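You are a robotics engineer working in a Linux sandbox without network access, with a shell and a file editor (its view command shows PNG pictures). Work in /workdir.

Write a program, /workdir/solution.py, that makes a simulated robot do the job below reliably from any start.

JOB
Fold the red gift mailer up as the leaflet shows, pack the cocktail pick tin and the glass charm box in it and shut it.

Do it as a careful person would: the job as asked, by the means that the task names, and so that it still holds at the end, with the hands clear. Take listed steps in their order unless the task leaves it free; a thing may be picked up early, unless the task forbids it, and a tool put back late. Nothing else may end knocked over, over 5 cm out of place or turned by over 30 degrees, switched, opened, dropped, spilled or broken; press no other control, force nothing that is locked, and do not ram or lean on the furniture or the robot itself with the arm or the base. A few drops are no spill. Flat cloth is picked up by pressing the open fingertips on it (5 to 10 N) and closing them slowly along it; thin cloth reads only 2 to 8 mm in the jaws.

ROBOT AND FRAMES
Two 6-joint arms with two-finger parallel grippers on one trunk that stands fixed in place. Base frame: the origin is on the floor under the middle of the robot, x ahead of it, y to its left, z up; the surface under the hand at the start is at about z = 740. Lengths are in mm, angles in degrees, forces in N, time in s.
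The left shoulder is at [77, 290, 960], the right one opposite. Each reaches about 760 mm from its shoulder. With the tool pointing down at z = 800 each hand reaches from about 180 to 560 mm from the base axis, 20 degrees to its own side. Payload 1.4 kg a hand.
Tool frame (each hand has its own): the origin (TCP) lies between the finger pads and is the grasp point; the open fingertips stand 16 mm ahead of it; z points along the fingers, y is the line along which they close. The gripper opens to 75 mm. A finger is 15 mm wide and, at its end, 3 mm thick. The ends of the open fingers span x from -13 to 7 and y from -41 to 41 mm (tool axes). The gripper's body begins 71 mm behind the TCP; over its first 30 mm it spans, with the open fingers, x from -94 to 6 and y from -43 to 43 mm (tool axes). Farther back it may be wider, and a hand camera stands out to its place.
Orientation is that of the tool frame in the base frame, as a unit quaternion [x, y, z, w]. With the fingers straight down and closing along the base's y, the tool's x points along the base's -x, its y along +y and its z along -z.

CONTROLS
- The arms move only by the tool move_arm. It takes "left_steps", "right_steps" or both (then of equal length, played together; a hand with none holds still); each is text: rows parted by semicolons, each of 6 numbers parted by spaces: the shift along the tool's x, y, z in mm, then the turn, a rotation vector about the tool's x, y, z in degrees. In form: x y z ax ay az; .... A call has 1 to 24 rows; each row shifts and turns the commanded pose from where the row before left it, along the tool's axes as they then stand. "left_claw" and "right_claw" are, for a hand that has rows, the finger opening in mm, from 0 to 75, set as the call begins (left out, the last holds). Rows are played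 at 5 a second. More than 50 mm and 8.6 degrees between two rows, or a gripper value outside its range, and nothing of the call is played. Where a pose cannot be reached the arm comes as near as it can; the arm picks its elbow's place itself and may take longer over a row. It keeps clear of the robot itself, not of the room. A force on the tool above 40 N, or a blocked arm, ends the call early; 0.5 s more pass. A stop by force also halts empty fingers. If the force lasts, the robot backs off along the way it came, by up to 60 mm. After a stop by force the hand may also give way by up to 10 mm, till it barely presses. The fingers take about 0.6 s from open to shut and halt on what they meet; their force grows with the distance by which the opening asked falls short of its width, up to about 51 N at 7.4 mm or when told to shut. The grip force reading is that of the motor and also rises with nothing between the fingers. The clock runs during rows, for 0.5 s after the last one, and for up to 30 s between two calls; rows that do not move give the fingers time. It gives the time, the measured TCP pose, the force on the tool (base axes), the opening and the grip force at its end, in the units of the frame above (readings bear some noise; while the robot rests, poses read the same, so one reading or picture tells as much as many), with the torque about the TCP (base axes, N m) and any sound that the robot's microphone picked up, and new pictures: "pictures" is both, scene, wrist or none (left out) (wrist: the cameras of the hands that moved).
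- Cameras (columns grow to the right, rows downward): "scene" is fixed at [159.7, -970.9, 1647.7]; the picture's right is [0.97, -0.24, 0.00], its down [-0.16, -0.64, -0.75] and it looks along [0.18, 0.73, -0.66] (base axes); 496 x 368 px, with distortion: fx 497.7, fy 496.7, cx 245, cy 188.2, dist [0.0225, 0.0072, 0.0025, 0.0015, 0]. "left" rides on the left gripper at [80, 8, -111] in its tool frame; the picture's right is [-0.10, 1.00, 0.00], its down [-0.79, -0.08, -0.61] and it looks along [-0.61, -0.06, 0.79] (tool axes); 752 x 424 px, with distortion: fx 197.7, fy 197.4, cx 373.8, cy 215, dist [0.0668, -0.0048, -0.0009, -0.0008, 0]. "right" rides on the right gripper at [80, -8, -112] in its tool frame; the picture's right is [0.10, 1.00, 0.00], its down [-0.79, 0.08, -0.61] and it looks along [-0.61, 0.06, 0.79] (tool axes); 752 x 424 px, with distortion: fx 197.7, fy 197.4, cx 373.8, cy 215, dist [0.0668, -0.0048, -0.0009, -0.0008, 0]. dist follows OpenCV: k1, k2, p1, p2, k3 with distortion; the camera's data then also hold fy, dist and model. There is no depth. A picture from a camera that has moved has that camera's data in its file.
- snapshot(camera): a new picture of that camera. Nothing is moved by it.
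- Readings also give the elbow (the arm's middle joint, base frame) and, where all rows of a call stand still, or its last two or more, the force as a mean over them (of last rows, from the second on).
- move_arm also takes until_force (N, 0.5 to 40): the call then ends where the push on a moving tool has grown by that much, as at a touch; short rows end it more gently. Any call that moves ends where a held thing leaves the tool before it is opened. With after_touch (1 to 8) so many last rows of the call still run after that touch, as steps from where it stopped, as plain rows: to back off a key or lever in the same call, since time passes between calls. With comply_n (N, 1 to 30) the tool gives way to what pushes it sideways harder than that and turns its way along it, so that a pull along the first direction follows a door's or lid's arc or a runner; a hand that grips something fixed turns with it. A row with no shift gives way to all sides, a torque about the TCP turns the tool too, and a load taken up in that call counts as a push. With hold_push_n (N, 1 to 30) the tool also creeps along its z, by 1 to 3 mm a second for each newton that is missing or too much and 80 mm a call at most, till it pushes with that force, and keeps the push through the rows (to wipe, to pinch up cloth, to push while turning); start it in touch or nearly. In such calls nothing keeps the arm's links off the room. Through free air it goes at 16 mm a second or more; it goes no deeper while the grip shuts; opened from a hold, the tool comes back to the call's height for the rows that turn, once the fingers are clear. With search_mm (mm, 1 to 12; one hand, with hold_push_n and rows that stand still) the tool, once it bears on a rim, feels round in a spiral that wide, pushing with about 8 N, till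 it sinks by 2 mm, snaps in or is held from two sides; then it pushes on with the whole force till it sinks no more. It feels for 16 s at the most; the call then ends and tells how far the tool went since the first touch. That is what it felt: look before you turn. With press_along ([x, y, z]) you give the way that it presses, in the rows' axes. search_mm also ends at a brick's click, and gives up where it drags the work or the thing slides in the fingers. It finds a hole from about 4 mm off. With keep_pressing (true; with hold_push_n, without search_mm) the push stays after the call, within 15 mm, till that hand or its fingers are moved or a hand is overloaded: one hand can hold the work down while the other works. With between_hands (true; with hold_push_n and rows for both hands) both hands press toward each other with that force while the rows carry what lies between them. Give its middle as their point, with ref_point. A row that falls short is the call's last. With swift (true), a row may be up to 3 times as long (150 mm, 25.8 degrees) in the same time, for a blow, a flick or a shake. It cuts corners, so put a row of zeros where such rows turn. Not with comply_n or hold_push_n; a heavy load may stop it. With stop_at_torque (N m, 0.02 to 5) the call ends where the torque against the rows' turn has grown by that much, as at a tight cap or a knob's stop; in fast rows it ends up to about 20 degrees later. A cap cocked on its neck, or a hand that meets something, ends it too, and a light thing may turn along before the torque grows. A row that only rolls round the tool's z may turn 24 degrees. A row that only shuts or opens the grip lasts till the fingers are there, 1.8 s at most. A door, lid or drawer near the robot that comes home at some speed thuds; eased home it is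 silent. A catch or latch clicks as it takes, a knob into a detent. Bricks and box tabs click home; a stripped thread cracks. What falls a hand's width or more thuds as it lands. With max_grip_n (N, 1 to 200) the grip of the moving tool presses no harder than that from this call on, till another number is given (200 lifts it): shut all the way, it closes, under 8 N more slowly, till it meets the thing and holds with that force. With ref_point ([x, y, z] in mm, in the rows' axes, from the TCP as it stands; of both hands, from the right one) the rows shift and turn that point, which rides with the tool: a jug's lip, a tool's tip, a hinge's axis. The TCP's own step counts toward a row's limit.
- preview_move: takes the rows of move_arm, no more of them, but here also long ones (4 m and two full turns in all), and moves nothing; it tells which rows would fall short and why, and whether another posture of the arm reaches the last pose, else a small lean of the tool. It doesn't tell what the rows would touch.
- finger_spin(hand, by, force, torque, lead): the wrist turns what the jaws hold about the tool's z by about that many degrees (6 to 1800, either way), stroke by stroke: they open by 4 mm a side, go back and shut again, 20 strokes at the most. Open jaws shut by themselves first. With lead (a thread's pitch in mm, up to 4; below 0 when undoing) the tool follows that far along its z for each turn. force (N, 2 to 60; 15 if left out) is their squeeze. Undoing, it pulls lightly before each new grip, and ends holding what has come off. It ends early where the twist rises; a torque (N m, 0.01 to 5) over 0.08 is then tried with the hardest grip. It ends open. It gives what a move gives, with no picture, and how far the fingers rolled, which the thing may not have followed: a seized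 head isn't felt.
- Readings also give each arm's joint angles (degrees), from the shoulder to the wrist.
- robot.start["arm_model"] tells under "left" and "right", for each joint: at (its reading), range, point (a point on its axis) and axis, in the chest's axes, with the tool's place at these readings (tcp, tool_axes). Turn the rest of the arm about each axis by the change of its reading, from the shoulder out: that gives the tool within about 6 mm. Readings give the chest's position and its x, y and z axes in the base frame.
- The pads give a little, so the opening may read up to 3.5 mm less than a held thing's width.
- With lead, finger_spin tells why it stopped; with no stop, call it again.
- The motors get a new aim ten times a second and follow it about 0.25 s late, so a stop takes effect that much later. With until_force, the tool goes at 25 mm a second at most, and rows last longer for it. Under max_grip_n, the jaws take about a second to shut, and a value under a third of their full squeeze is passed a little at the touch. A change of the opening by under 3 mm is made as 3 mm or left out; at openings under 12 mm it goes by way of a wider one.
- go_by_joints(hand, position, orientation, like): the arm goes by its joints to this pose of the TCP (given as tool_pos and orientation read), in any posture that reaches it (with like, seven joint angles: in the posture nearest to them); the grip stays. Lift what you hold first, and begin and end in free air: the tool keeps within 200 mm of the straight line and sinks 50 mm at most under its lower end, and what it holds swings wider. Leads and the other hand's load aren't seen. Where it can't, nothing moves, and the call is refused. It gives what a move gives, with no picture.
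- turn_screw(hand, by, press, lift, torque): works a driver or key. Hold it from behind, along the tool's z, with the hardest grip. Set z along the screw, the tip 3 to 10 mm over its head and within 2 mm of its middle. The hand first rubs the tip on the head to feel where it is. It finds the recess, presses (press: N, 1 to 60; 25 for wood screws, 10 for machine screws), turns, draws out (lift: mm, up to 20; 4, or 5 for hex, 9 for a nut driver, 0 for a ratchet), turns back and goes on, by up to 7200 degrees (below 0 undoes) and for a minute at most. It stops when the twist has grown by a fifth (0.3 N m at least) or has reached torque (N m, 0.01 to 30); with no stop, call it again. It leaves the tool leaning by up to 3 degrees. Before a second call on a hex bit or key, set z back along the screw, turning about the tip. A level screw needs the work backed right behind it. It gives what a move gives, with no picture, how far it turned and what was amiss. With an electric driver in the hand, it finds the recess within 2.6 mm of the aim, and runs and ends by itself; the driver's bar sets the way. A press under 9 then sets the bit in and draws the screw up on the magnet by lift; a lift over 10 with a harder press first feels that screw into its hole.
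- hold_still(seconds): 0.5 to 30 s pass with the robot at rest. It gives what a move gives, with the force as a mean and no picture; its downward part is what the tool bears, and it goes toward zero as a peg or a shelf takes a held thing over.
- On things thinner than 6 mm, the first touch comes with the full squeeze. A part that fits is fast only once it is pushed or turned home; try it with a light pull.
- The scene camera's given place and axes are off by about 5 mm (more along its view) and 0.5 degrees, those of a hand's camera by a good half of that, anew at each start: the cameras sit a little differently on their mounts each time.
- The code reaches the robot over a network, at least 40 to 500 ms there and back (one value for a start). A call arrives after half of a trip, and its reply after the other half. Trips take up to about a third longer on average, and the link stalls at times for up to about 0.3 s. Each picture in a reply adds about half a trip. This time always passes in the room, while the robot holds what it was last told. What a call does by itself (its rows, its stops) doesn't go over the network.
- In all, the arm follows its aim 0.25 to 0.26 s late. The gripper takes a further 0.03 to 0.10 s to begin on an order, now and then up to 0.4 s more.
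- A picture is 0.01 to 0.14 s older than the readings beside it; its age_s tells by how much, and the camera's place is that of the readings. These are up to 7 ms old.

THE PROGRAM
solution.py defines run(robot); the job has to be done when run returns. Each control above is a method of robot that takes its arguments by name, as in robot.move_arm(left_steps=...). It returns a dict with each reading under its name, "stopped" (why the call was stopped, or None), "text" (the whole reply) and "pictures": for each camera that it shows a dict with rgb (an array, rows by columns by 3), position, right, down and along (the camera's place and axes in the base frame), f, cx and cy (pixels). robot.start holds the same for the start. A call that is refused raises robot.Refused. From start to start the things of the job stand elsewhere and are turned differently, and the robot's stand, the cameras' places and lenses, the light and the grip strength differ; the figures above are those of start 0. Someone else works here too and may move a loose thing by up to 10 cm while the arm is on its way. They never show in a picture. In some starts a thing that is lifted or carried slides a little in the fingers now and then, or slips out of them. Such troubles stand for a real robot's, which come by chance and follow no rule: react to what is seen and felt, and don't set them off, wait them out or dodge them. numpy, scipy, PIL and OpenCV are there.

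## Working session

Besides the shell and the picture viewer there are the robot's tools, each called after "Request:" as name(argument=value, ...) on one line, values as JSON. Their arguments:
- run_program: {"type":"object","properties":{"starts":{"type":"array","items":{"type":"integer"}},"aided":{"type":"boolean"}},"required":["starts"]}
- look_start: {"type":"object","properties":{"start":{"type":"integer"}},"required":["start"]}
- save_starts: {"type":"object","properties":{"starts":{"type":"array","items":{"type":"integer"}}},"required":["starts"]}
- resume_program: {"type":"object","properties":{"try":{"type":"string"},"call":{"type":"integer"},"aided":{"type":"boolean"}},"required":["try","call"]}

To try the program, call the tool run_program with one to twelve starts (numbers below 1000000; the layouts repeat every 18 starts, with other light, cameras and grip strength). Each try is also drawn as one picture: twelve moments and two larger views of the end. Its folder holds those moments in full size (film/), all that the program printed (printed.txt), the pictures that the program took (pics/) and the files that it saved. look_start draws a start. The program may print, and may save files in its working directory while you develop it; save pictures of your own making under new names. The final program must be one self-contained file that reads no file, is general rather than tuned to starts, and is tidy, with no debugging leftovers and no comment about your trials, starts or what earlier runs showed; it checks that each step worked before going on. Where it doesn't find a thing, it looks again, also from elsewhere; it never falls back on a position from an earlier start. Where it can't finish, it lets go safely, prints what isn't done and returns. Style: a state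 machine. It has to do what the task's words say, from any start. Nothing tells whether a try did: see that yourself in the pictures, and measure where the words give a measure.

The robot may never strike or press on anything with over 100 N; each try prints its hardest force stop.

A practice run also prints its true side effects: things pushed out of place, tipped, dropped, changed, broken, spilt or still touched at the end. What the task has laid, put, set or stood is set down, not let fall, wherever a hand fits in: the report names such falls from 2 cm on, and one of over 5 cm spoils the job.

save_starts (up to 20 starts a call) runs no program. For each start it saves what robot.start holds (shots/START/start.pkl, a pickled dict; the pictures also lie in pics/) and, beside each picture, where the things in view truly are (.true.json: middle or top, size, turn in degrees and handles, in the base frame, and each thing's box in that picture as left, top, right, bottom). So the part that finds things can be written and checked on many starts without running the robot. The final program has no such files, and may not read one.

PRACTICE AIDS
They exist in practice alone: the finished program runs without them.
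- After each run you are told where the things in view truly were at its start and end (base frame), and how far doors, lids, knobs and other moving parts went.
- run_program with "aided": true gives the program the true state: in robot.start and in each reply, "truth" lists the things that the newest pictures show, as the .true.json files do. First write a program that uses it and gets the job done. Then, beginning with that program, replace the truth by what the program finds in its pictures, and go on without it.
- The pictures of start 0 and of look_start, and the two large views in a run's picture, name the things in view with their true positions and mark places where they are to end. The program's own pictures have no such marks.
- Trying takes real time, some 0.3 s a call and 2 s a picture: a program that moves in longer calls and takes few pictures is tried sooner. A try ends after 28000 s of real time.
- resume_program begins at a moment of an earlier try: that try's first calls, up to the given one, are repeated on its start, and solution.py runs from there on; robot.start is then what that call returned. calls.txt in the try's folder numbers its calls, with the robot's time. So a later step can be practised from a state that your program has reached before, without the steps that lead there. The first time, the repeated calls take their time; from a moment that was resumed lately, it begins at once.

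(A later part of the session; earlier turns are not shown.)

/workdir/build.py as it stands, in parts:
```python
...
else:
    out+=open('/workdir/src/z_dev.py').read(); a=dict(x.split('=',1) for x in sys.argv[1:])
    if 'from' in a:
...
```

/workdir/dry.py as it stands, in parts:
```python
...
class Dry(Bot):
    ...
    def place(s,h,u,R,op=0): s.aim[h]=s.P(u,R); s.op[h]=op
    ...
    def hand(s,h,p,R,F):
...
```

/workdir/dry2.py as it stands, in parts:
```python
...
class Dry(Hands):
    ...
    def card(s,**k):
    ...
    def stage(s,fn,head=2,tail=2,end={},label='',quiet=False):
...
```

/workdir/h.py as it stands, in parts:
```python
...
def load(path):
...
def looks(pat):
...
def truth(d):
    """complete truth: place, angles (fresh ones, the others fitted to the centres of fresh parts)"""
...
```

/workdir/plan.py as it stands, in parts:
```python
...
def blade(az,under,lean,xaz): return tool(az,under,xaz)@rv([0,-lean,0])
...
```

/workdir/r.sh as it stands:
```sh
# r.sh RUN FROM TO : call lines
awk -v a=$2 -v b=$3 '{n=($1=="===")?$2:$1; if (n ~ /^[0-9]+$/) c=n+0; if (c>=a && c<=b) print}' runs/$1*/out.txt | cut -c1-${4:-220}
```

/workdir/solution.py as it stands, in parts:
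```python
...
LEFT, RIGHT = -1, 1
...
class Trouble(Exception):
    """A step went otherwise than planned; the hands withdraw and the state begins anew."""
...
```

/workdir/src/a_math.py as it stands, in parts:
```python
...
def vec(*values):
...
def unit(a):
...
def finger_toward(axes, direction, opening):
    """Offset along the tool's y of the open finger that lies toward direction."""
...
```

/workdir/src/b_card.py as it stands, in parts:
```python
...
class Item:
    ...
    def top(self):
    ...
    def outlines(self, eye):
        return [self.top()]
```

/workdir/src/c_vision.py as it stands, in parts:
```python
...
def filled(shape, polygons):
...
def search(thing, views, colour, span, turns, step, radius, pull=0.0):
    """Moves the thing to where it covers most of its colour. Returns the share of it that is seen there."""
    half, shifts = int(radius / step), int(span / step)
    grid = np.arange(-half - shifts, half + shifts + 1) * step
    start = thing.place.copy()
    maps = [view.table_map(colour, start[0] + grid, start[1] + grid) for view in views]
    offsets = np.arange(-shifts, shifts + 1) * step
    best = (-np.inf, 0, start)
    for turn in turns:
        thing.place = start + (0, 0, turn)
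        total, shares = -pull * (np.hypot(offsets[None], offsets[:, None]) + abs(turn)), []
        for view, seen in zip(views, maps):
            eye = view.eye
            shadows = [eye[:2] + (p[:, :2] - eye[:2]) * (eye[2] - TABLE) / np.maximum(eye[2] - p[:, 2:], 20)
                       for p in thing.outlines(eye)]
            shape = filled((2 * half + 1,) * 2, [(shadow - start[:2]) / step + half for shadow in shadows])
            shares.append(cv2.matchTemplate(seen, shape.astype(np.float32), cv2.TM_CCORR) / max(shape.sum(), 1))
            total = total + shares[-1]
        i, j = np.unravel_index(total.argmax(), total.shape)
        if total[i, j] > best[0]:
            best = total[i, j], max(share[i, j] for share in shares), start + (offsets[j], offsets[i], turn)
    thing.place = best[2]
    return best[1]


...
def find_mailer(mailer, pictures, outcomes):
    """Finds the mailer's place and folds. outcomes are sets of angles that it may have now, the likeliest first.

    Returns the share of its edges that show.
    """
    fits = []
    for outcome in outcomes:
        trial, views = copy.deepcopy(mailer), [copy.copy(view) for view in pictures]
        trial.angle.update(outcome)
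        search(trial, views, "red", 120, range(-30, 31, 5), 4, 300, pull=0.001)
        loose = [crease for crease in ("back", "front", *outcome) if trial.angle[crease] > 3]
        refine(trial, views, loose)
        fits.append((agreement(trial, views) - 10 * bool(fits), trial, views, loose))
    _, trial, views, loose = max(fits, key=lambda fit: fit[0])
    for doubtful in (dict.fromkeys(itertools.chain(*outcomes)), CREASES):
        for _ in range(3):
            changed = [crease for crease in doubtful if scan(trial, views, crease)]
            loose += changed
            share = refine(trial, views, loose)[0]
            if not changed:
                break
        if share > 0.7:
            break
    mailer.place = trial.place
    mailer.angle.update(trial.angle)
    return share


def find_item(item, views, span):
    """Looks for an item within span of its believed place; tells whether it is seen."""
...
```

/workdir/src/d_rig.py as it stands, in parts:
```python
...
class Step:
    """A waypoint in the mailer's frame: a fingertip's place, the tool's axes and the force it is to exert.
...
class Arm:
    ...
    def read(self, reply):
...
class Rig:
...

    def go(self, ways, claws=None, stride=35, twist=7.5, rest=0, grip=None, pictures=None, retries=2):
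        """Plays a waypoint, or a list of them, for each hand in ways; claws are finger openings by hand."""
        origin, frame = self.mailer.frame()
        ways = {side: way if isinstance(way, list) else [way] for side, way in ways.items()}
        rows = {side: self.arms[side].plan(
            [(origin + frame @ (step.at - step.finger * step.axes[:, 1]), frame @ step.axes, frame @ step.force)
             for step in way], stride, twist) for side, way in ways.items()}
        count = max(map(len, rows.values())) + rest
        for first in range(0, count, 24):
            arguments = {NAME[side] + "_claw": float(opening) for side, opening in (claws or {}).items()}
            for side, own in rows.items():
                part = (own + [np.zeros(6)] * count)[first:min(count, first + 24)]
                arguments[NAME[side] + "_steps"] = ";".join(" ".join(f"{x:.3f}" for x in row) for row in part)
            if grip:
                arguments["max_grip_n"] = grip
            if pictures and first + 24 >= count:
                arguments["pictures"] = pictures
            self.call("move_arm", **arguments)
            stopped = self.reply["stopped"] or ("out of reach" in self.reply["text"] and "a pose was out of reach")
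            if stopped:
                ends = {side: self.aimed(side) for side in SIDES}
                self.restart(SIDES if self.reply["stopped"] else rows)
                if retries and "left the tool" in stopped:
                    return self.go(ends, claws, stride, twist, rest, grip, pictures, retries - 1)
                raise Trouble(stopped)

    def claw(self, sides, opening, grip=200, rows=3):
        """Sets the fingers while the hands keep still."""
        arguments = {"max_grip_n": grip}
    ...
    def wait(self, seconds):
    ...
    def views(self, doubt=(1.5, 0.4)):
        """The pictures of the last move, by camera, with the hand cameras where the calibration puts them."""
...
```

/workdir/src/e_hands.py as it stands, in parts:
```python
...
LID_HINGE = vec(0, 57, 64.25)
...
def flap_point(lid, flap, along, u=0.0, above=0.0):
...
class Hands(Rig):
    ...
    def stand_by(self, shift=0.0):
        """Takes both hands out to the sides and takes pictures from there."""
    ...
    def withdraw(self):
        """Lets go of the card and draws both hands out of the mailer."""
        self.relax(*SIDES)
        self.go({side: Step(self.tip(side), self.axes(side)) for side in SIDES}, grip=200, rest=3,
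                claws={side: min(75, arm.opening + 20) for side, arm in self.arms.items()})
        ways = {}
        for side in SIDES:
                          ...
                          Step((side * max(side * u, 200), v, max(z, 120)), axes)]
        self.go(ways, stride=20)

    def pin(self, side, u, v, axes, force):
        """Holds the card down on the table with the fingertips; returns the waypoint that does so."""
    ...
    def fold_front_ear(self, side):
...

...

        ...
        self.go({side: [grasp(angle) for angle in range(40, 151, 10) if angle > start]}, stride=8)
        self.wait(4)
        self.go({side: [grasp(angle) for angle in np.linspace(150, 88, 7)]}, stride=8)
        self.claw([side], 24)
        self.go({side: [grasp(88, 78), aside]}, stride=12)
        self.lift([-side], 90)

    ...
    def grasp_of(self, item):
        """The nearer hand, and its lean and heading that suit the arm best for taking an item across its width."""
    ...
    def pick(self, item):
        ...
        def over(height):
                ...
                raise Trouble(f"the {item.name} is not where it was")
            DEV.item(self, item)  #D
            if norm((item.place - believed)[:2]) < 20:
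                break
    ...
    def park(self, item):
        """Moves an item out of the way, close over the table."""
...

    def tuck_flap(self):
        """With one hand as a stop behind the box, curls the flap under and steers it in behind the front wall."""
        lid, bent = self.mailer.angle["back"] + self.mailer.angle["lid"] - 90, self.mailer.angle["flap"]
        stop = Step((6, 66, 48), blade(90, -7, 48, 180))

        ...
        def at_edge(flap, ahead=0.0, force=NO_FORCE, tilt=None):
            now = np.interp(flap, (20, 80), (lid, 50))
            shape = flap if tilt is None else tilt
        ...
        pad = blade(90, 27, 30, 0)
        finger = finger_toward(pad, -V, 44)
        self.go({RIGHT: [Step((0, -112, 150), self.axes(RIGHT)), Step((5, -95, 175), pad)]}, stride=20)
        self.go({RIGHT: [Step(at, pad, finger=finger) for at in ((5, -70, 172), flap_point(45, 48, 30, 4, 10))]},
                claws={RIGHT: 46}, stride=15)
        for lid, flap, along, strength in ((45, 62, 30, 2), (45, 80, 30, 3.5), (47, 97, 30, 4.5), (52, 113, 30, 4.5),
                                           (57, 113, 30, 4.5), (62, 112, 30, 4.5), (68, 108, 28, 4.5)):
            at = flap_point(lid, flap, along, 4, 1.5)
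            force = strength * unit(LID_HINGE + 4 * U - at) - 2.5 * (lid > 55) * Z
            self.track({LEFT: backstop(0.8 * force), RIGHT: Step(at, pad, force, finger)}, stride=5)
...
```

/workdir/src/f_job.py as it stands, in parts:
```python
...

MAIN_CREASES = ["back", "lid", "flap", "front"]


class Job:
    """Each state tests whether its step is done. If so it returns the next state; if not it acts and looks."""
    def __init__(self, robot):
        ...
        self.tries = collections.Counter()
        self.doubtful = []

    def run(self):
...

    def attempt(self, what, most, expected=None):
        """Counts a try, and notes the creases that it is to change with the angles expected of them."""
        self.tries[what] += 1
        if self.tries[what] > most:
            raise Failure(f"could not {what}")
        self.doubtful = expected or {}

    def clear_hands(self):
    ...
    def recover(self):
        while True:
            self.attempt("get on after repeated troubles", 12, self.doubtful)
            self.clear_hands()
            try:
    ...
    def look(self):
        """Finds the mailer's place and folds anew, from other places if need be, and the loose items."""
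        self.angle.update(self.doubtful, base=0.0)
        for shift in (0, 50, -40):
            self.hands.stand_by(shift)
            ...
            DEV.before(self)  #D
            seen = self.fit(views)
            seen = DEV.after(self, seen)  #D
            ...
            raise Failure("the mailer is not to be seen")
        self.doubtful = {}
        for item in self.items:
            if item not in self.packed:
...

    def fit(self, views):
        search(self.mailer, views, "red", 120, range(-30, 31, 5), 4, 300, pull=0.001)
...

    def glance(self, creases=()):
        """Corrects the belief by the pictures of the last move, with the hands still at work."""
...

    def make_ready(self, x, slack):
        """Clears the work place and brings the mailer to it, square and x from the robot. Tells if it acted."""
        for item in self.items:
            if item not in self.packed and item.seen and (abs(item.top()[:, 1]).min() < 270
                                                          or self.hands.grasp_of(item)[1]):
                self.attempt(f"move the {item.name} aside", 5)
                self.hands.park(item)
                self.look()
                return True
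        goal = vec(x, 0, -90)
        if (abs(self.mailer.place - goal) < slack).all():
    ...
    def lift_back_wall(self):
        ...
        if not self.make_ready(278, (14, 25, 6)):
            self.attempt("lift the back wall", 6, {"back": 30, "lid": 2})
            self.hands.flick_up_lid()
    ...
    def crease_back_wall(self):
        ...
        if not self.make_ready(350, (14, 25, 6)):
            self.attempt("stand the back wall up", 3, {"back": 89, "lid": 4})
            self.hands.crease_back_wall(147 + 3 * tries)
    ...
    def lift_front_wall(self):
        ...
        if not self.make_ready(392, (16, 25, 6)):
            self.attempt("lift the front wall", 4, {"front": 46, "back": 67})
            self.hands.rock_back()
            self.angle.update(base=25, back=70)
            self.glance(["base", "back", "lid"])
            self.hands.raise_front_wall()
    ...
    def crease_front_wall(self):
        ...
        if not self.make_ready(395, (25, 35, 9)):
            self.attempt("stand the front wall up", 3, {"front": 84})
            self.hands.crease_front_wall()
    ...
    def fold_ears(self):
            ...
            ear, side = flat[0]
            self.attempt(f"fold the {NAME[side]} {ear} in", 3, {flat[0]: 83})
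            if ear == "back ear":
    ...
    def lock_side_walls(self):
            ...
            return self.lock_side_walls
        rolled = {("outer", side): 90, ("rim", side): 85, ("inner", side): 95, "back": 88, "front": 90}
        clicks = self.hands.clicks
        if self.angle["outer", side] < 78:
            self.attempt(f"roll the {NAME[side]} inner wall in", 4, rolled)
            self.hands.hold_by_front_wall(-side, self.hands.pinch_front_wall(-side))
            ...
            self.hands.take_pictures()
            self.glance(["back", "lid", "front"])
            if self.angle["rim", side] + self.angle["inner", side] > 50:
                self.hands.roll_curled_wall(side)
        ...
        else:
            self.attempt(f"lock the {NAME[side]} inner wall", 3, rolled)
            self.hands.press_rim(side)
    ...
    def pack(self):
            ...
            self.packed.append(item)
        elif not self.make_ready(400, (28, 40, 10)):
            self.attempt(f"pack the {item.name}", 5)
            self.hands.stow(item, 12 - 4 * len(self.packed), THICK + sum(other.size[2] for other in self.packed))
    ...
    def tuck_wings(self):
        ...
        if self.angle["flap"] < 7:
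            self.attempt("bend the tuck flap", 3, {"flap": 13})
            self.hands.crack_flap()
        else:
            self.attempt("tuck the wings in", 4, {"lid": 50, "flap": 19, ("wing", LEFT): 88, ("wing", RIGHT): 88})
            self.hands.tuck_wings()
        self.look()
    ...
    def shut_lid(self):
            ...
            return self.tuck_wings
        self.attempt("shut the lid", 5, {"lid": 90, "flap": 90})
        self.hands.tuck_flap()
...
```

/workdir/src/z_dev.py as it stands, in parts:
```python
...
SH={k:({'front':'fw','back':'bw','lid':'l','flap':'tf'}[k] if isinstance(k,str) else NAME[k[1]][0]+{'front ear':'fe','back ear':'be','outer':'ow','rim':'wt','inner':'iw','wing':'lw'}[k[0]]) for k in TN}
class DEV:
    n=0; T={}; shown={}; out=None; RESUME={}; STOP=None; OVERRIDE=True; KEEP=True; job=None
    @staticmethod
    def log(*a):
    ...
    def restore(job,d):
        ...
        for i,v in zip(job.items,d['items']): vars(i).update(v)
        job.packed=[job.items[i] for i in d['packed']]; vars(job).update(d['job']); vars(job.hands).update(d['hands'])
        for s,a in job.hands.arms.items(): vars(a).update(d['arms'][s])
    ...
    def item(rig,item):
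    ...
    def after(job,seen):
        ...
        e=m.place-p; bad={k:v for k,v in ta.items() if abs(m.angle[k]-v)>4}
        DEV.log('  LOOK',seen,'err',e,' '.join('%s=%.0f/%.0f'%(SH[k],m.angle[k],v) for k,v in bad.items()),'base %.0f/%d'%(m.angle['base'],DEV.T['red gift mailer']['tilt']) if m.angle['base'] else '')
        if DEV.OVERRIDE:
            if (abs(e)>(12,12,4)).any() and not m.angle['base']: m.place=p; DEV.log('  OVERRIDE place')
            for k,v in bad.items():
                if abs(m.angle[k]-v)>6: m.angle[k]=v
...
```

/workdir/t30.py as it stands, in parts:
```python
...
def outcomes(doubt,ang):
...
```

View /workdir/v/a.png

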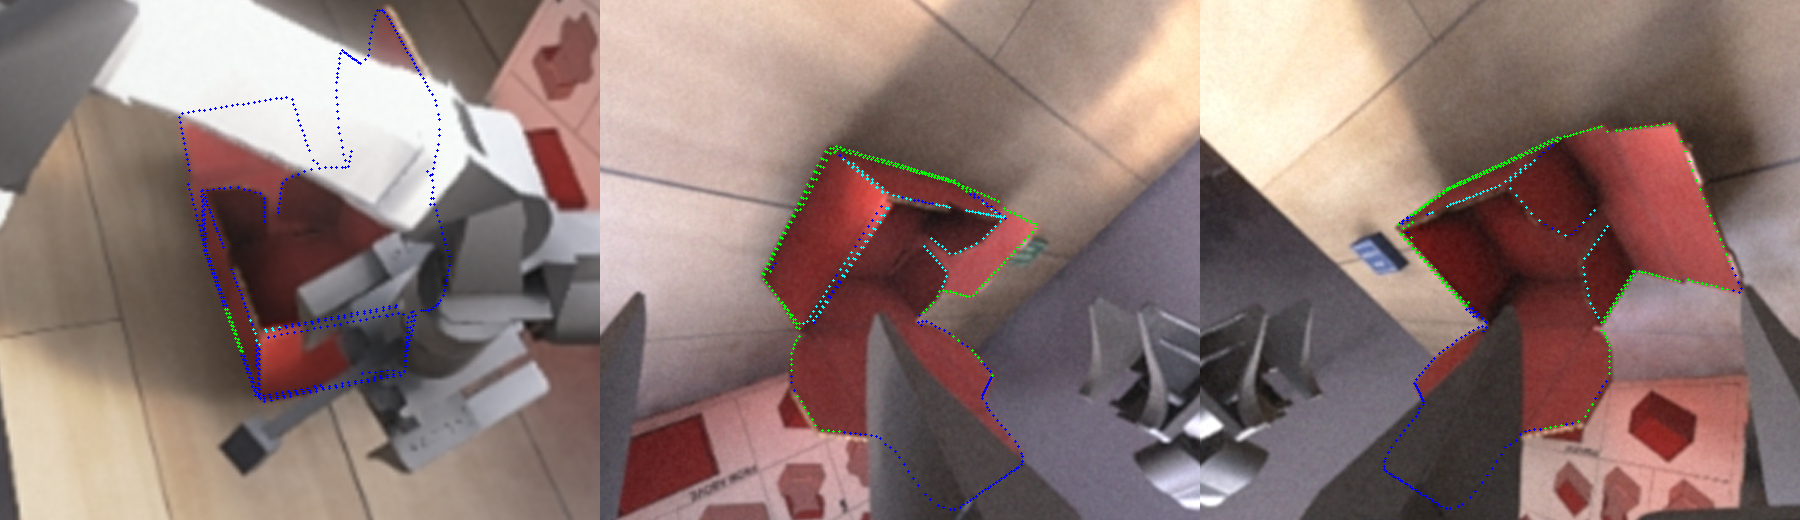

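```bash
cd /workdir; python3 - <<'EOF'
p='src/c_vision.py'; s=open(p).read()
s=s.replace('''        loose = [crease for crease in ("back", "front", *outcome) if trial.angle[crease] > 3]
''','''        loose = [crease for crease in ("back", "front") if trial.angle[crease] > 3]
        loose += [crease for crease in outcome if 3 < trial.angle[crease] < 78]
''')
s=s.replace('''            shape = filled((2 * half + 1,) * 2, [(shadow - start[:2]) / step + half for shadow in shadows])
''','''            shadows = [(shadow - start[:2]) / step + half for shadow in shadows]
            shape = filled((2 * half + 1,) * 2, shadows) + filled((2 * half + 1,) * 2, shadows[:1])
''')
s=s.replace('''    """Moves the thing to where it covers most of its colour. Returns the share of it that is seen there."""''',
'''    """Moves the thing to where it covers most of its colour, its first face counting double.

    Returns the share of it that is seen there.
    """''')
open(p,'w').write(s)
p='src/b_card.py'; s=open(p).read()
s=s.replace('''        return [self.top()]
''','''        top = self.top()
        foot = top - self.size[2] * Z
        return [top] + [np.array([top[i - 1], top[i], foot[i], foot[i - 1]]) for i in range(4)]
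''')
open(p,'w').write(s)
EOF
cat > t33.py <<'EOF'
from h import *
for run in sys.argv[1:]:
    o={0:[],1:[]}
    for p in looks(run)[::2]:
        job,d=load(p); m=truth(d)
        if d['kind']!='look': continue
        V_=job.hands.views(); views=list(V_.values())
        for k,it in enumerate(job.items):
            t=d['T'].get(it.name)
            if it in job.packed or not t: continue
            ok=find_item(it,views,130) or find_item(it,views,600)
            sh=search(it, views, it.colour, 2, [0], 1.5, 100)
            o[k].append('(%.0f %.0f %.0f)%d'%(*(it.place[:2]-t['centre'][:2]),(it.place[2]-t['yaw']+90)%180-90,sh*10) if ok else 'X%d'%(sh*10))
    print(run); print(' '.join(o[0])); print(' '.join(o[1]))
EOF
export OMP_NUM_THREADS=1; (python3 t33.py 083_start13 083_start5 079_start0 > v/o1.txt &  python3 t33.py 083_start10 083_start3 083_start7 > v/o2.txt; wait); cat v/o1.txt v/o2.txt
```

```text
083_start13
(-14 2 2)7 (-14 0 -1)6 (-14 0 -1)6 (-21 3 3)6 (-22 4 3)6 (-20 4 1)6 (-20 3 1)7 (-20 3 1)7 (-20 3 1)7 (-20 2 1)7 (-20 4 1)7 (-20 4 1)7
(-6 7 -2)7 (-2 6 6)7 (-4 8 6)7 (-4 12 10)7 (-4 10 6)6 (-2 10 10)6 (-2 7 4)8 (-2 8 4)8 (-2 7 3)8 (-2 6 1)8 (-2 7 3)8 (-0 7 3)8 (-9 5 1)9
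083_start5
(-14 -5 5)7 (-14 -4 -4)8 (-16 -2 -4)8 (-16 -3 1)8 (-15 -3 -1)8 (-15 -3 1)8 (-14 -2 1)8 (-14 -2 1)8
(-14 -4 -23)6 (-13 -1 1)8 (-13 1 -2)7 (-12 0 1)8 (-12 1 0)8 (-12 2 1)8 (-11 2 0)8 (-11 2 0)8
079_start0
X0 (-8 -1 0)5 (-10 -1 0)5 (-10 0 0)5 (-8 -0 0)5 (-6 -0 0)6 (-4 0 -2)6 (-5 0 -2)6 (-4 0 -2)6 (-6 0 -2)6 (-5 4 0)6 (-4 0 0)6
(0 2 4)9 (0 1 -1)9 (-0 2 3)8 (4 2 3)8 (4 4 3)9 (6 4 3)9 (6 4 3)9 (6 4 3)9 (6 4 3)9 (6 4 5)9 (6 2 -1)9 (6 2 3)9 (-2 2 -4)7
083_start10
(-2 1 -3)8 (-0 -0 -1)8 (0 -1 -6)8 (2 -6 -6)8 (2 -5 -1)8 (2 -6 -3)8 (3 -6 -5)8 (2 -5 -1)8 (2 -5 -1)8 (2 -5 -1)8 (2 -3 1)8 (2 -4 -1)8 (-1 -4 -3)6
(-6 -4 4)8 (-2 4 3)9 (-4 4 3)9 (-8 -2 5)8 (-8 -2 0)9 (-8 -0 4)8 (-8 -2 -1)9 (-10 -2 -1)9 (-10 -2 -1)9 (-8 0 1)9 (-8 -3 -1)9 (-10 -2 -1)9 (-8 -2 -1)9
083_start3
(-1 4 -6)7 (-1 -10 -8)6 (0 -15 -8)6 (2 -13 -5)6 (2 -14 -8)6 (2 -16 -6)8 (4 -15 -5)8 (2 -16 -5)7 (5 -16 -5)8 (4 -17 -5)8
(-13 -18 -28)8 (-16 -6 3)7 (-18 -7 10)7 (-18 -8 -1)8 (-18 -7 1)8 (-16 -8 1)9 (-16 -7 3)9 (-16 -8 1)9 (-14 -8 1)9 (-14 -8 -1)9
083_start7
(5 2 10)7 (-2 -1 -3)8 (-1 0 -3)8 (-1 -0 -3)8 (0 -2 -5)8
(-9 4 11)7 (-6 2 8)8 (-4 0 3)9 (-2 8 7)7 (-4 0 5)7
```

```bash
cd /workdir; python3 - <<'EOF'
p='src/f_job.py'; s=open(p).read()
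def rep(a,b,n=1):
    global s
    assert s.count(a)>=1,a
    s=s.replace(a,b) if n==0 else s.replace(a,b,n)
rep('''MAIN_CREASES = ["back", "lid", "flap", "front"]


''','''def side_wall(side, outer, rim, inner):
    return {("outer", side): outer, ("rim", side): rim, ("inner", side): inner}


''')
rep("        self.doubtful = []\n","        self.outcomes = []\n")
rep('''    def attempt(self, what, most, expected=None):
        """Counts a try, and notes the creases that it is to change with the angles expected of them."""
''','''    def attempt(self, what, most, *outcomes):
        """Counts a try, and notes the sets of angles that it may leave, the likeliest first."""
''')
rep("        self.doubtful = expected or {}\n","        self.outcomes = [*outcomes, {}]\n")
rep('''        while True:
            self.attempt("get on after repeated troubles", 12, self.doubtful)
''','''        outcomes = self.outcomes[:-1]
        while True:
            self.attempt("get on after repeated troubles", 12)
            self.outcomes += outcomes
''')
rep('''        self.angle.update(self.doubtful, base=0.0)
''','''        self.angle["base"] = 0.0
''')
rep("seen = self.fit(views)","seen = find_mailer(self.mailer, views, self.outcomes) > 0.6")
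rep("        self.doubtful = {}\n        for item","        self.outcomes = [{}]\n        for item")
a=s.index('    def fit(self'); b=s.index('    def glance(')
s=s[:a]+s[b:]
rep("        self.outcomes = []\n","        self.outcomes = [{}]\n")
rep('''            if item not in self.packed and item.seen and (abs(item.top()[:, 1]).min() < 270
                                                          or self.hands.grasp_of(item)[1]):
                self.attempt(f"move the {item.name} aside", 5)
                self.hands.park(item)
                self.look()
                return True
''','''            if item not in self.packed and item.seen and abs(item.top()[:, 1]).min() < 270:
                self.move_aside(item)
                return True
''')
rep('''    def make_ready(self''','''    def move_aside(self, item):
        self.attempt(f"move the {item.name} aside", 6)
        self.hands.park(item)
        self.look()

    def make_ready(self''')
rep('{"back": 30, "lid": 2}','{"back": 30}')
rep('{"back": 89, "lid": 4}','{"back": 85}, {"back": 60}')
rep('{"front": 46, "back": 67}','{"front": 45, "back": 68}, {"back": 68}')
rep('self.glance(["base", "back", "lid"])','self.glance(["base", "back"])')
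rep('{"front": 84}','{"front": 85}')
rep('{flat[0]: 83}','{flat[0]: 88}')
rep('''        rolled = {("outer", side): 90, ("rim", side): 85, ("inner", side): 95, "back": 88, "front": 90}
''','''        outcomes = ({**side_wall(side, 90, 80, 99), "back": 87, "front": 90},
                    side_wall(side, 50, 38, 66), side_wall(side, 45, 5, 5))
''')
rep(', 4, rolled)',', 4, *outcomes)'); rep(', 3, rolled)',', 3, *outcomes)')
rep('''            self.glance(["back", "lid", "front"])
''','''            self.angle.update(back=86, front=90)
            self.glance(["back"])
''')
rep('''        elif not self.make_ready(400, (28, 40, 10)):
            self.attempt(f"pack''','''        elif self.hands.grasp_of(item)[1] and not self.tries[f"move the {item.name} aside"] > 3:
            self.move_aside(item)
        elif not self.make_ready(400, (28, 40, 10)):
            self.attempt(f"pack''')
rep('{"flap": 13}','{"flap": 14}')
rep('''            self.attempt("tuck the wings in", 4, {"lid": 50, "flap": 19, ("wing", LEFT): 88, ("wing", RIGHT): 88})
''','''            self.attempt("tuck the wings in", 4, {"lid": 49, "flap": 20, ("wing", LEFT): 88, ("wing", RIGHT): 88},
                         {"lid": 10, ("wing", LEFT): 43, ("wing", RIGHT): 43})
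''')
rep('{"lid": 90, "flap": 90})','{"lid": 91, "flap": 88}, {"lid": 69, "flap": 42}, {"lid": 48, "flap": 55},\n                     {"lid": 74, "flap": 102})')
open(p,'w').write(s)

p='src/e_hands.py'; s=open(p).read()
rep('''        self.go(ways, stride=20)

    def pin(''','''        self.go(ways, stride=20, exact=False)

    def pin(''')
rep('''        self.wait(4)
''','''        self.wait(4)
        if self.arms[side].opening < 1:
            raise Trouble("the fingers missed the ear")
''')
rep("now = np.interp(flap, (20, 80), (lid, 50))","now = np.interp(flap, (bent, max(80, bent + 25)), (lid, 50))")
rep('''        for lid, flap, along, strength in ((45, 62, 30, 2), (45, 80, 30, 3.5), (47, 97, 30, 4.5), (52, 113, 30, 4.5),
                                           (57, 113, 30, 4.5), (62, 112, 30, 4.5), (68, 108, 28, 4.5)):
            at = flap_point(lid, flap, along, 4, 1.5)
''','''        for lid, flap, strength in ((45, 62, 2), (45, 80, 3.5), (45, 97, 4.5), (45, 112, 5), (45, 124, 5),
                                    (50, 126, 5), (56, 124, 5), (62, 120, 4.5), (68, 112, 4.5)):
            at = flap_point(lid, flap, 30, 4, 1.5)
''')
rep('''            DEV.item(self, item)  #D
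''','''            DEV.item(self, item)  #D
''')
open(p,'w').write(s)

p='src/d_rig.py'; s=open(p).read()
rep("pictures=None, retries=2):","pictures=None, retries=2, exact=True):")
rep('''        """Plays a waypoint, or a list of them, for each hand in ways; claws are finger openings by hand."""
''','''        """Plays a waypoint, or a list of them, for each hand in ways; claws are finger openings by hand.

        Unless exact, a pose out of reach is let pass.
        """
''')
rep('''                if retries and "left the tool" in stopped:
                    return self.go(ends, claws, stride, twist, rest, grip, pictures, retries - 1)
                raise Trouble(stopped)
''','''                if retries and "left the tool" in stopped:
                    return self.go(ends, claws, stride, twist, rest, grip, pictures, retries - 1, exact)
                if exact or self.reply["stopped"]:
                    raise Trouble(stopped)
                return
''')
open(p,'w').write(s)

p='src/z_dev.py'; s=open(p).read()
rep("OVERRIDE=True","OVERRIDE=False")
rep("            if (abs(e)>(12,12,4)).any() and not m.angle['base']: m.place=p; DEV.log('  OVERRIDE place')\n","")
rep("job.packed=[job.items[i] for i in d['packed']]; vars(job).update(d['job']);","job.packed=[job.items[i] for i in d['packed']]; vars(job).update(d['job']); job.outcomes=d['job'].get('outcomes',[{}]);")
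rep("""        DEV.log('  LOOK',seen,'err',e,""","""        DEV.log('  LOOK',seen,'est',' '.join('%s=%.0f'%(SH[k],m.angle[k]) for k in ('front','back','lid','flap') if abs(m.angle[k])>2),'err',e,""")
open(p,'w').write(s)
EOF
grep -n "doubtful" src/*.py; python3 build.py from=083_start13:444 && awk 'length>120' solution.py | head -3 | cut -c1-80
```

```text
src/c_vision.py:223:    for doubtful in (dict.fromkeys(itertools.chain(*outcomes)), CREASES):
src/c_vision.py:225:            changed = [crease for crease in doubtful if scan(trial, views, crease)]
1843 lines
        (place, axes), (led, led_axes) = self.chain(joints)[:2], self.chain(join
    for _a,_b in (('front ear','front ear'),('back ear','back ear'),('outer','ou
SH={k:({'front':'fw','back':'bw','lid':'l','flap':'tf'}[k] if isinstance(k,str) 
```

Request:
resume_program(try="083_start13", call=444, aided=true)

```text
start 13: the program ran to its end; ended at 1225 s after 142 calls; force stops 1, the hardest at 40 N; side effects: none; picture: runs/084_start13/film.png
truly, at the start (base frame, mm): red gift mailer middle [347.0, -16.0, 741.0], turned -71.0 degrees; cocktail pick tin middle [508.0, 275.0, 749.0], turned 148.0 degrees; red gift mailer inside top [350.0, -15.0, 743.0], turned -71.0 degrees; glass charm box middle [484.0, -308.0, 750.0], turned 47.0 degrees; red gift mailer left outer wall middle [306.0, 102.0, 741.0], turned to -0.0 degrees (shut 90.0, open 0.0); red gift mailer left wall top middle [295.0, 135.0, 741.0], turned to 0.0 degrees (shut 90.0, open 0.0); red gift mailer right front ear middle [302.0, -153.0, 741.0], turned to -0.0 degrees (shut 90.0, open 0.0); red gift mailer left inner wall middle [284.0, 168.0, 741.0], turned to 0.0 degrees (shut 90.0, open 0.0); red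 gift mailer right outer wall middle [387.0, -134.0, 741.0], turned to -0.0 degrees (shut 90.0, open 0.0); red gift mailer left back ear middle [391.0, 121.0, 741.0], turned to 0.0 degrees (shut 90.0, open 0.0); red gift mailer front wall middle [263.0, -44.0, 741.0], turned to 0.0 degrees (shut 90.0, open 0.0); red gift mailer right wall top middle [398.0, -167.0, 741.0], turned to 0.0 degrees (shut 90.0, open 0.0); red gift mailer left front ear middle [227.0, 65.0, 741.0], turned to -0.0 degrees (shut 90.0, open 0.0); red gift mailer right inner wall middle [409.0, -200.0, 741.0], turned to 0.0 degrees (shut 90.0, open 0.0); red gift mailer right back ear middle [466.0, -97.0, 741.0], turned to 0.0 degrees (shut 90.0, open 0.0); red gift mailer back wall middle [430.0, 12.0, 741.0], turned to -0.0 degrees (shut 90.0, open 0.0)
truly, at the end (base frame, mm): red gift mailer middle [666.0, -33.0, 741.0], turned -90.0 degrees; cocktail pick tin middle [669.0, -26.0, 752.0], turned 90.0 degrees; red gift mailer inside top [670.0, -33.0, 743.0], turned -90.0 degrees; glass charm box middle [668.0, -26.0, 771.0], turned 91.0 degrees; red gift mailer right lid wing middle [673.0, -117.0, 839.0], turned to 85.8 degrees (shut 90.0, open 0.0); red gift mailer right wall top middle [666.0, -123.0, 805.0], turned to 81.5 degrees (shut 90.0, open 0.0); red gift mailer right outer wall middle [666.0, -127.0, 773.0], turned to 89.6 degrees (shut 90.0, open 0.0); red gift mailer right inner wall middle [666.0, -120.0, 775.0], turned to 97.8 degrees (shut 90.0, open 0.0); red gift mailer tuck flap middle [637.0, -33.0, 896.0], turned to 61.7 degrees (shut 90.0, open 0.0); red gift mailer front wall middle [610.0, -33.0, 773.0], turned to 89.5 degrees (shut 90.0, open 0.0); red gift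 mailer lid middle [693.0, -33.0, 851.0], turned to 31.6 degrees (shut 90.0, open 0.0); red gift mailer back wall middle [723.0, -34.0, 773.0], turned to 90.3 degrees (shut 90.0, open 0.0); red gift mailer left lid wing middle [674.0, 50.0, 839.0], turned to 86.2 degrees (shut 90.0, open 0.0); red gift mailer left wall top middle [667.0, 57.0, 805.0], turned to 80.8 degrees (shut 90.0, open 0.0); red gift mailer left inner wall middle [667.0, 53.0, 775.0], turned to 98.5 degrees (shut 90.0, open 0.0); red gift mailer left outer wall middle [667.0, 60.0, 773.0], turned to 89.6 degrees (shut 90.0, open 0.0)
truly, parts that move: red gift mailer left outer wall turns from 90 (shut) to 0 (open) degrees: -0 at the start, -1 to 90.4 on the way, 89.6 at the end; red gift mailer left wall top turns from 90 (shut) to 0 (open) degrees: 0 at the start, -0.3 to 99.2 on the way, 80.8 at the end; red gift mailer right front ear turns from 90 (shut) to 0 (open) degrees: -0 at the start, -13.9 to 148.6 on the way, 89.5 at the end; red gift mailer left inner wall turns from 90 (shut) to 0 (open) degrees: 0 at the start, 0 to 110.2 on the way, 98.5 at the end; red gift mailer right outer wall turns from 90 (shut) to 0 (open) degrees: -0 at the start, -0 to 90.4 on the way, 89.6 at the end; red gift mailer left back ear turns from 90 (shut) to 0 (open) degrees: 0 at the start, -13.6 to 157.8 on the way, 89.5 at the end; red gift mailer front wall turns from 90 (shut) to 0 (open) degrees: 0 at the start, 0 to 141.6 on the way, 89.5 at the end; red gift mailer right wall top turns from 90 (shut) to 0 (open) degrees: 0 at the start, -0.4 to 97.1 on the way, 81.5 at the end
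tuck_wings: the fingers missed the front wall
tuck_wings: the fingers missed the front wall
tuck_wings: the fingers missed the front wall
tuck_wings: the fingers missed the front wall
tuck_wings: the fingers missed the front wall
tuck_wings: the fingers missed the front wall
tuck_wings: the fingers missed the front wall
tuck_wings: the fingers missed the front wall
tuck_wings: the fingers missed the front wall
tuck_wings: the fingers missed the front wall
tuck_wings: the fingers missed the front wall
tuck_wings: the fingers missed the front wall
tuck_wings: the fingers missed the front wall
Not done: could not get on after repeated troubles (state tuck_wings; the steps after it are not done either).
```

```bash
cd /workdir; sh r.sh 084 444 478 190 | sed 's/tuck_flap//; s/ lfe=.*//'
```

```text
=== 444 shut_lid t=918 real=0 [410.4   2.  -91.1] fw=89 bw=91 l=48 tf=20
445 :1408 L(10 75 50)e(4 1 2)o0 R(-10 -97 139)e(-2 2 2)o0 fw=89 l=48 tf=20 low=90 lwt=81 liw=99 llw=88 row=90 rwt=81 riw=98 rlw=88 M(7 7 y-2)
446 :1410 L(7 63 42)e(1 -3 -6)o0 R(-9 -86 140)e(-1 -1 4)o0 M(7 8 y-2)
447 :1414 L(9 63 46)e(3 -3 -2)o0 R(-8 -89 131)e(0 0 4)o0 tf=30 M(7 8 y-1)
448 :1414 L(9 62 46)e(3 -4 -2)o0 R(-7 -89 113)e(1 -2 0)o0 tf=47 M(7 8 y-1)
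449 :1414 L(9 62 46)e(3 -4 -2)o0 R(-7 -81 98)e(1 2 -2)o0 l=45 tf=68 M(7 8 y-1)
450 :1414 L(8 63 47)e(2 -3 -1)o0 R(-6 -71 88)e(2 3 1)o0 tf=81 M(7 9 y-1)
451 :1414 L(7 63 47)e(1 -3 -1)o0 R(-7 -59 76)e(1 2 1)o0 tf=96 M(7 10 y0)
452 :1416 L(8 65 47)e(2 -1 -1)o0 R(-10 -102 119)e(-2 2 5)o0 tf=48 M(7 10 y0)
453 :1419 R(5 -94 180)e(0 1 5)o0 M(7 10 y0)
454 :1420 R(4 -27 165)e(0 4 4)o46 M(7 10 y0)
455 :1426 L(9 62 48)e(3 -4 0)o0 R(5 -24 150)e(1 5 5)o46 tf=56 M(7 9 y0)
456 :1426 L(9 62 48)e(3 -4 0)o0 R(5 -21 142)e(1 4 5)o46 tf=76 M(7 9 y0)
457 :1426 L(9 62 48)e(3 -4 0)o0 R(5 -20 131)e(1 -1 1)o46 l=48 tf=91 M(7 9 y0)
458 :1426 L(9 63 48)e(3 -3 0)o0 R(4 -17 123)e(0 -4 -2)o47 l=50 tf=107 M(7 9 y0)
459 :1426 L(5 69 49)e(-1 3 1)o0 R(8 -9 120)e(4 -2 -3)o47 tf=109 M(7 18 y5)
460 :1426 L(5 70 49)e(-1 4 1)o0 R(7 -9 115)e(3 1 0)o46 l=54 tf=115 M(7 18 y5)
461 :1426 L(5 68 50)e(-1 2 2)o0 R(8 -14 100)e(4 0 -6)o46 M(7 16 y6)
462 :1426 L(4 67 49)e(-2 1 1)o0 R(6 -17 95)e(2 3 -1)o46 M(7 16 y6)
463 :1426 L(5 67 49)e(-1 1 1)o0 R(5 -17 92)e(1 8 6)o46 l=56 M(7 16 y5)
464 :1429 L(4 66 48)e(-2 0 0)o0 R(6 -27 90)e(0 4 4)o75 l=52 tf=81 M(8 13 y5)
465 :1431 L(-170 65 136)e(0 5 1)o0 M(8 13 y5)
466 push_lid_home:1438 R(-6 -19 94)e(-10 35 32)o75 l=46 tf=86 M(1 16 y1)
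467 lift:759<push_lid_home:1443 R(-4 -15 166)e(2 4 2)o75 l=34 tf=60 M(0 18 y1)
468 stand_by:866 L(-244 -42 151)e(-1 3 1)o75 R(249 -33 149)e(2 3 -1)o75 M(0 18 y1)
  LOOK True est fw=92 bw=90 l=35 tf=63 err [-7.4  7.7  1.3]  
=== 468 shut_lid t=958 real=54 [420.6   9.7 -88.7] fw=90 bw=91 l=34 tf=60
=== 468 tuck_wings t=958 real=54 [420.6   9.7 -88.7] fw=90 bw=91 l=34 tf=60
469 tuck_wings:1370 L(-84 -59 122)e(3 1 3)o36 R(89 -59 122)e(-1 1 3)o36 M(8 7 y-1)
470 tuck_wings:1372 L(-84 -10 102)e(1 4 2)o36 R(86 -14 102)e(-1 0 2)o36 M(10 39 y-4)
471 claw:721<tuck_wings:1373 L(-83 -8 103)e(2 6 4)o0 R(85 -11 104)e(-2 3 4)o0 M(10 39 y-4)
472 tuck_wings:1374 L(-93 -32 62)e(-11 -13 -26)o0 R(94 -33 62)e(11 -15 -26)o0 M(10 39 y-4)
473 tuck_wings:1378 R(90 -24 81)e(7 -5 -7)o0 M(10 39 y-4)
474 claw:721<tuck_wings:1379 R(89 -25 81)e(6 -6 -7)o20 M(10 39 y-4)
475 tuck_wings:1380 R(61 -31 205)e(-1 4 4)o20 M(10 39 y-4)
476 tuck_wings:1383 R(11 -34 166)e(-1 1 4)o0 M(10 39 y-4)
477 tuck_wings:1384 L(-87 -23 80)e(-4 -4 -9)o0 M(10 39 y-4)
478 claw:721<tuck_wings:1385 L(-87 -22 81)e(-4 -3 -8)o20 M(10 39 y-4)
```

```bash
cd /workdir; cat t24.py | cut -c1-260; sed -n 1,200p dry2.py | cut -c1-220
```

```text
exec(open('dry2.py').read())
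d=Dry(); m=d.mailer; m.place=vec(278,0,-90); d.stand_by()
d.stage(lambda:[d.tour(s) for s in SIDES],head=99)
d.stage(d.flick_up_lid,1,3,dict(bw=30,l=2))
d.stage(lambda:d.drag(vec(350,0,-90)),1,1)
d.stage(lambda:d.crease_back_wall(150),1,1,dict(bw=90,l=4))
d.stage(lambda:d.drag(vec(392,0,-90)),1,1)
d.stage(lambda:(d.rock_back(),d.card(base=25,bw=70),d.raise_front_wall()),1,1,dict(fw=46,bw=67))
d.stage(d.crease_front_wall,2,3,dict(fw=84))
for s in (1,-1): d.stage(lambda:d.fold_back_ear(s),1,1,{'lr'[s>0]+'be':80,'bw':69})
for s in (1,-1): d.stage(lambda:d.fold_front_ear(s),1,2,{'lr'[s>0]+'fe':86})
for s in (1,-1): d.stage(lambda:(d.reach_under_side(s),d.crease_outer_wall(s)),4,2,{'lr'[s>0]+'ow':22})
for s in (1,-1):
    k='lr'[s>0]
    for ow in (50,20):
        d.card(**{k+'ow':ow,k+'wt':38,k+'iw':66}); d.stage(lambda:(d.hold_by_front_wall(-s,d.pinch_front_wall(-s)),d.roll_curled_wall(s),d.seat_inner_wall(s),d.release_front_wall(-s)),6,0,label='curl')
    d.card(**{k+'ow':22,k+'wt':0,k+'iw':0})
    d.stage(lambda:(d.hold_by_front_wall(-s,d.pinch_front_wall(-s)),d.push_back_wall(s,(108,86,104) if s<0 else (56,70,82,93,78)),d.roll_inner_wall(s),d.seat_inner_wall(s),d.release_front_wall(-s)),10,3,{k+'ow':90,k+'wt':90,k+'iw':90,'bw':88,'fw':90,k+'be':90,
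    d.stage(lambda:d.press_rim(s),99,0)
for it,v,fl in ((Item('t','g',(115,42,18)),12,2.5),(Item('b','b',(85,52,20)),8,20.5)):
    it.place=vec(400,350 if v==12 else -350,90); d.width=it.size[1]; d.stage(lambda:d.stow(it,v,fl),99,0); d.width=None
d.stage(d.crack_flap,1,1,dict(tf=13))
d.stage(d.tuck_wings,1,1,dict(l=50,tf=19,llw=88,rlw=88))
d.stage(d.tuck_flap,1,1,dict(l=90,tf=90))
"""Dry run of the new Hands: perfect tracking; prints tight clearances."""
import sys,types,pickle,glob
O={}; exec(open('plan.py').read(),O)
for f in sorted(glob.glob('src/[a-f]_*.py')): exec(compile(open(f).read(),f,'exec'))
exec(compile(open('src/z_dev.py').read(),'z','exec'))
DEV.log=lambda *a:None; DEV.item=lambda *a:None
LAB=np.array(['B']*18+['C']*12+['F']*(2*len(O['FV']))+['W']*7)
INV={v:k for k,v in SH.items()}
def find_item(*a): return True
class Dry(Hands):
    def __init__(s,i=10):
        s.start=pickle.load(open(f'shots/{i}/start.pkl','rb')); Hands.__init__(s,types.SimpleNamespace(start=s.start),Mailer()); s.recs=[]; s.width=None
    def call(s,c,**a):
        for sd,arm in s.arms.items():
            arm.opening=a.get(arm.name+'_claw',arm.opening)
            if arm.opening==0: arm.opening=s.width or 2
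        s.reply=dict(stopped=None,text='',pictures={})
    def tip(s,side,finger=0.0):
        o,fr=s.mailer.frame(); p,R,_=s.arms[side].aim; return fr.T@(p+finger*R[:,1]-o)
    def views(s,*a): return {LEFT:None,RIGHT:None}
    def sight(s,side): pass
    def go(s,ways,claws=None,stride=35,twist=7.5,**kw):
        o,fr=s.mailer.frame(); tr={}
        s.call('x',**{NAME[k]+'_claw':v for k,v in (claws or {}).items()})
        for side,arm in s.arms.items():
            w=ways.get(side,[]); t=tr[side]=[arm.aim]
            for st in (w if isinstance(w,list) else [w]):
                p,R,F=t[-1]; p1,R1,F1=o+fr@(st.at-st.finger*st.axes[:,1]),fr@st.axes,fr@st.force; r=rotvec(R.T@R1)
                k=max(1,int(np.ceil(max(norm(p1-p)/stride,norm(r)/twist,norm(F1-F)/2.5)-.05)))
                t+=[(p+(p1-p)*i/k,R@rotation(r*i/k),F+(F1-F)*i/k) for i in range(1,k+1)]
            arm.aim=t[-1]
        f=sys._getframe(1); w=[]
        while f and len(w)<2:
            if f.f_code.co_name not in ('<module>','settle','track','stage','<lambda>'): w.append(f'{f.f_code.co_name}:{f.f_lineno}')
            f=f.f_back
        s.recs.append(('<'.join(w),tr,s.mailer.place.copy(),{k:a.opening for k,a in s.arms.items()}))
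    def card(s,**k):
        for a,v in k.items(): s.mailer.angle['base' if a=='base' else INV[a]]=v
    def old(s): return {SH[k]:v for k,v in s.mailer.angle.items() if k in SH}
    def stage(s,fn,head=2,tail=2,end={},label='',quiet=False):
        s.recs=[]; c0=s.old(); fn(); s.card(**end); c1=s.old(); s.stand_by(); n=len(s.recs); out=[]
        for j,(w,tr,pl,op) in enumerate(s.recs):
            card=c1 if j>=n-1-tail else c0 if j<head else None; bad={}; H={}; m=max(map(len,tr.values())); Q=rotation(pl[2]*Z); o=vec(*pl[:2],740)
            def put(k,v,lim,i):
                if v<lim and v<bad.get(k,(99,))[0]: bad[k]=(v,i)
            for i in range(m):
                for sd in SIDES:
                    if i<len(tr[sd]):
                        p,R,F=tr[sd][i]; h=NAME[sd][0]; H[sd]=x=O['Hand'](NAME[sd],Q.T@(p-o),Q.T@R,op[sd],0,Q.T@F,X=pl[0],Y=pl[1],yaw=pl[2])
                        if len(tr[sd])==1: continue
                        put(h+'J%d'%x.j,x.jm,12,i); put(h+':plate',x.plate,20,i); put(h+':table',x.table,5,i)
                        cw=x.cv@Q.T+o; put(h+':leaf',((575+(cw[:,2]-740)*.6-cw[:,0])*.857-x.rv).min(),15,i)
                        if card is not None:
                            cv,r=x.cv,x.rv
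                            for part in 'FBCW':
                                x.cv,x.rv=cv[LAB==part],r[LAB==part]
                                for k,v in x.card(card,skip=20 if part=='F' else 0).items(): put(f'{h}{part}:{k}',v,10 if part!='F' else 3,i)
                put('apart',O['apart'](H[LEFT],H[RIGHT]),20,i)
            if bad: out.append(f'  {j}/{n-1} {w} '+' '.join(f'{k}={v:.0f}@{i}/{m-1}' for k,(v,i) in bad.items()))
        if out or not quiet: print('##',label or s.recs[0][0]); print('\n'.join(out)) if out else None
```

```bash
cd /workdir; python3 - <<'EOF'
p='src/e_hands.py'; s=open(p).read()
def rep(a,b):
    global s
    assert a in s,a
    s=s.replace(a,b,1)
rep('stop = Step((6, 66, 48), blade(90, -7, 48, 180))','stop = Step((12, 66, 48), blade(90, -7, 48, 180))')
rep('finger = finger_toward(pad, -V, 44)\n        self.go({RIGHT: [Step((0, -112','finger = finger_toward(pad, -V, 60)\n        self.go({RIGHT: [Step((0, -112')
rep('claws={RIGHT: 46}, stride=15)','claws={RIGHT: 62}, stride=15)')
rep('''((45, 62, 2), (45, 80, 3.5), (45, 97, 4.5), (45, 112, 5), (45, 124, 5),
                                    (50, 126, 5), (56, 124, 5), (62, 120, 4.5), (68, 112, 4.5)):
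            at = flap_point(lid, flap, 30, 4, 1.5)
            force = strength * unit(LID_HINGE + 4 * U - at)''','''((45, 62, 2), (45, 80, 3.5), (45, 97, 4.5), (46, 112, 4.5), (49, 120, 4.5),
                                    (54, 120, 4.5), (59, 118, 4.5), (64, 115, 4.5), (69, 110, 4.5)):
            at = flap_point(lid, flap, 30, 0, 1.5)
            force = strength * unit(LID_HINGE - at)''')
open(p,'w').write(s)
EOF
cat > t26.py <<'EOF'
exec(open('dry2.py').read())
for x in (380,405,430):
  for l,f in ((49,20),(70,42)):
    d=Dry(); m=d.mailer; m.place=vec(x,0,-90); d.card(fw=90,bw=90,l=l,tf=f,**{k+n:v for k in 'lr' for n,v in dict(fe=90,be=90,ow=90,wt=90,iw=90,lw=88).items()}); d.stand_by()
    d.stage(d.tuck_flap,1,1,dict(l=90,tf=90),label=str((x,l)))
EOF
python3 t26.py | sed 's/tuck_flap//' | cut -c1-100 | awk '/##/{printf "\n%s",$0; next}{printf " |%s",$0}' | sed 's/  */ /g'; grep -n "def apart" -A12 plan.py | cut -c1-200
```

```text
## (380, 49) | 10/25 :595 apart=17@4/4 | 11/25 :595 apart=7@2/2 | 12/25 :595 apart=3@2/2 | 13/25 :595 apart=-1@2/2 | 14/25 :595 apart=-4@2/2 | 15/25 :595 apart=-5@1/2 | 16/25 :595 apart=-5@0/2 | 17/25 :595 apart=3@0/2 | 18/25 :595 apart=5@1/2 | 19/25 :598 apart=1@0/2 | 24/25 lift:290<push_lid_home:612 rF:l=3@0/10
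## (380, 70) | 8/23 :595 apart=17@4/4 | 9/23 :595 apart=7@2/2 | 10/23 :595 apart=3@2/2 | 11/23 :595 apart=-1@2/2 | 12/23 :595 apart=-4@2/2 | 13/23 :595 apart=-5@1/2 | 14/23 :595 apart=-5@0/2 | 15/23 :595 apart=3@0/2 | 16/23 :595 apart=5@1/2 | 17/23 :598 apart=1@0/2 | 22/23 lift:290<push_lid_home:612 rF:l=3@0/10
## (405, 49) | 10/25 :595 apart=17@4/4 | 11/25 :595 apart=6@2/2 | 12/25 :595 apart=3@2/2 | 13/25 :595 apart=-1@2/2 | 14/25 :595 apart=-3@2/2 | 15/25 :595 apart=-6@2/2 | 16/25 :595 apart=-6@0/2 | 17/25 :595 apart=3@0/2 | 18/25 :595 apart=4@1/2 | 19/25 :598 apart=0@0/2 | 24/25 lift:290<push_lid_home:612 rF:l=3@0/10
## (405, 70) | 8/23 :595 apart=17@4/4 | 9/23 :595 apart=6@2/2 | 10/23 :595 apart=3@2/2 | 11/23 :595 apart=-1@2/2 | 12/23 :595 apart=-3@2/2 | 13/23 :595 apart=-6@2/2 | 14/23 :595 apart=-6@0/2 | 15/23 :595 apart=3@0/2 | 16/23 :595 apart=4@1/2 | 17/23 :598 apart=0@0/2 | 22/23 lift:290<push_lid_home:612 rF:l=3@0/10
## (430, 49) | 10/25 :595 apart=17@4/4 | 11/25 :595 apart=6@2/2 | 12/25 :595 apart=2@2/2 | 13/25 :595 apart=-1@2/2 | 14/25 :595 apart=-3@2/2 | 15/25 :595 apart=-6@2/2 | 16/25 :595 apart=-6@0/2 | 17/25 :595 apart=3@0/2 | 18/25 :595 apart=4@1/2 | 19/25 :598 apart=-0@0/2 | 24/25 lift:290<push_lid_home:612 rF:l=3@0/10
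## (430, 70) | 8/23 :595 apart=17@4/4 | 9/23 :595 apart=6@2/2 | 10/23 :595 apart=2@2/2 | 11/23 :595 apart=-1@2/2 | 12/23 :595 apart=-3@2/2 | 13/23 :595 apart=-6@2/2 | 14/23 :595 apart=-6@0/2 | 15/23 :595 apart=3@0/2 | 16/23 :595 apart=4@1/2 | 17/23 :598 apart=-0@0/2 | 22/23 lift:290<push_lid_home:612 rF:l=3@0/1041:def apart(a,b): return (np.linalg.norm(a.c[:,None]-b.c[None],axis=2)-a.r[:,None]-b.r).min()
42-def both(a,b,ang=None): print(f'apart {apart(a,b):.0f} |',a.txt(ang),'|',b.txt(ang))
43-def tool2(tu,tv,xaz):
44-    """Fingers aim tu degrees toward +u and tv toward +v."""
45-    z=unit([np.tan(np.radians(tu)),np.tan(np.radians(tv)),-1]); return tool(np.degrees(np.arctan2(z[1],z[0])),np.degrees(np.arccos(-z[2])),xaz)
46-def blade(az,under,lean,xaz): return tool(az,under,xaz)@rv([0,-lean,0])
47-def yo(R,az,op): return -(op/2+1)*np.sign(R[:,1]@A(*cs(az),0))
48-def lead(h,u,R,F,X=385):
49-    a=Hand(h,u,R,0,0,F,X=X); b=Hand(h,u,R,0,0,(0,0,0),X=X); dq=(a.q-b.q)*(1+FLEX*KP*np.pi/180)
50-    p,Q=ARM[h].fk(b.q+dq); p0,Q0=ARM[h].fk(b.q); return '%.0f/%.0f'%(np.linalg.norm(p-p0),np.linalg.norm(lg(Q.T@Q0)))
```

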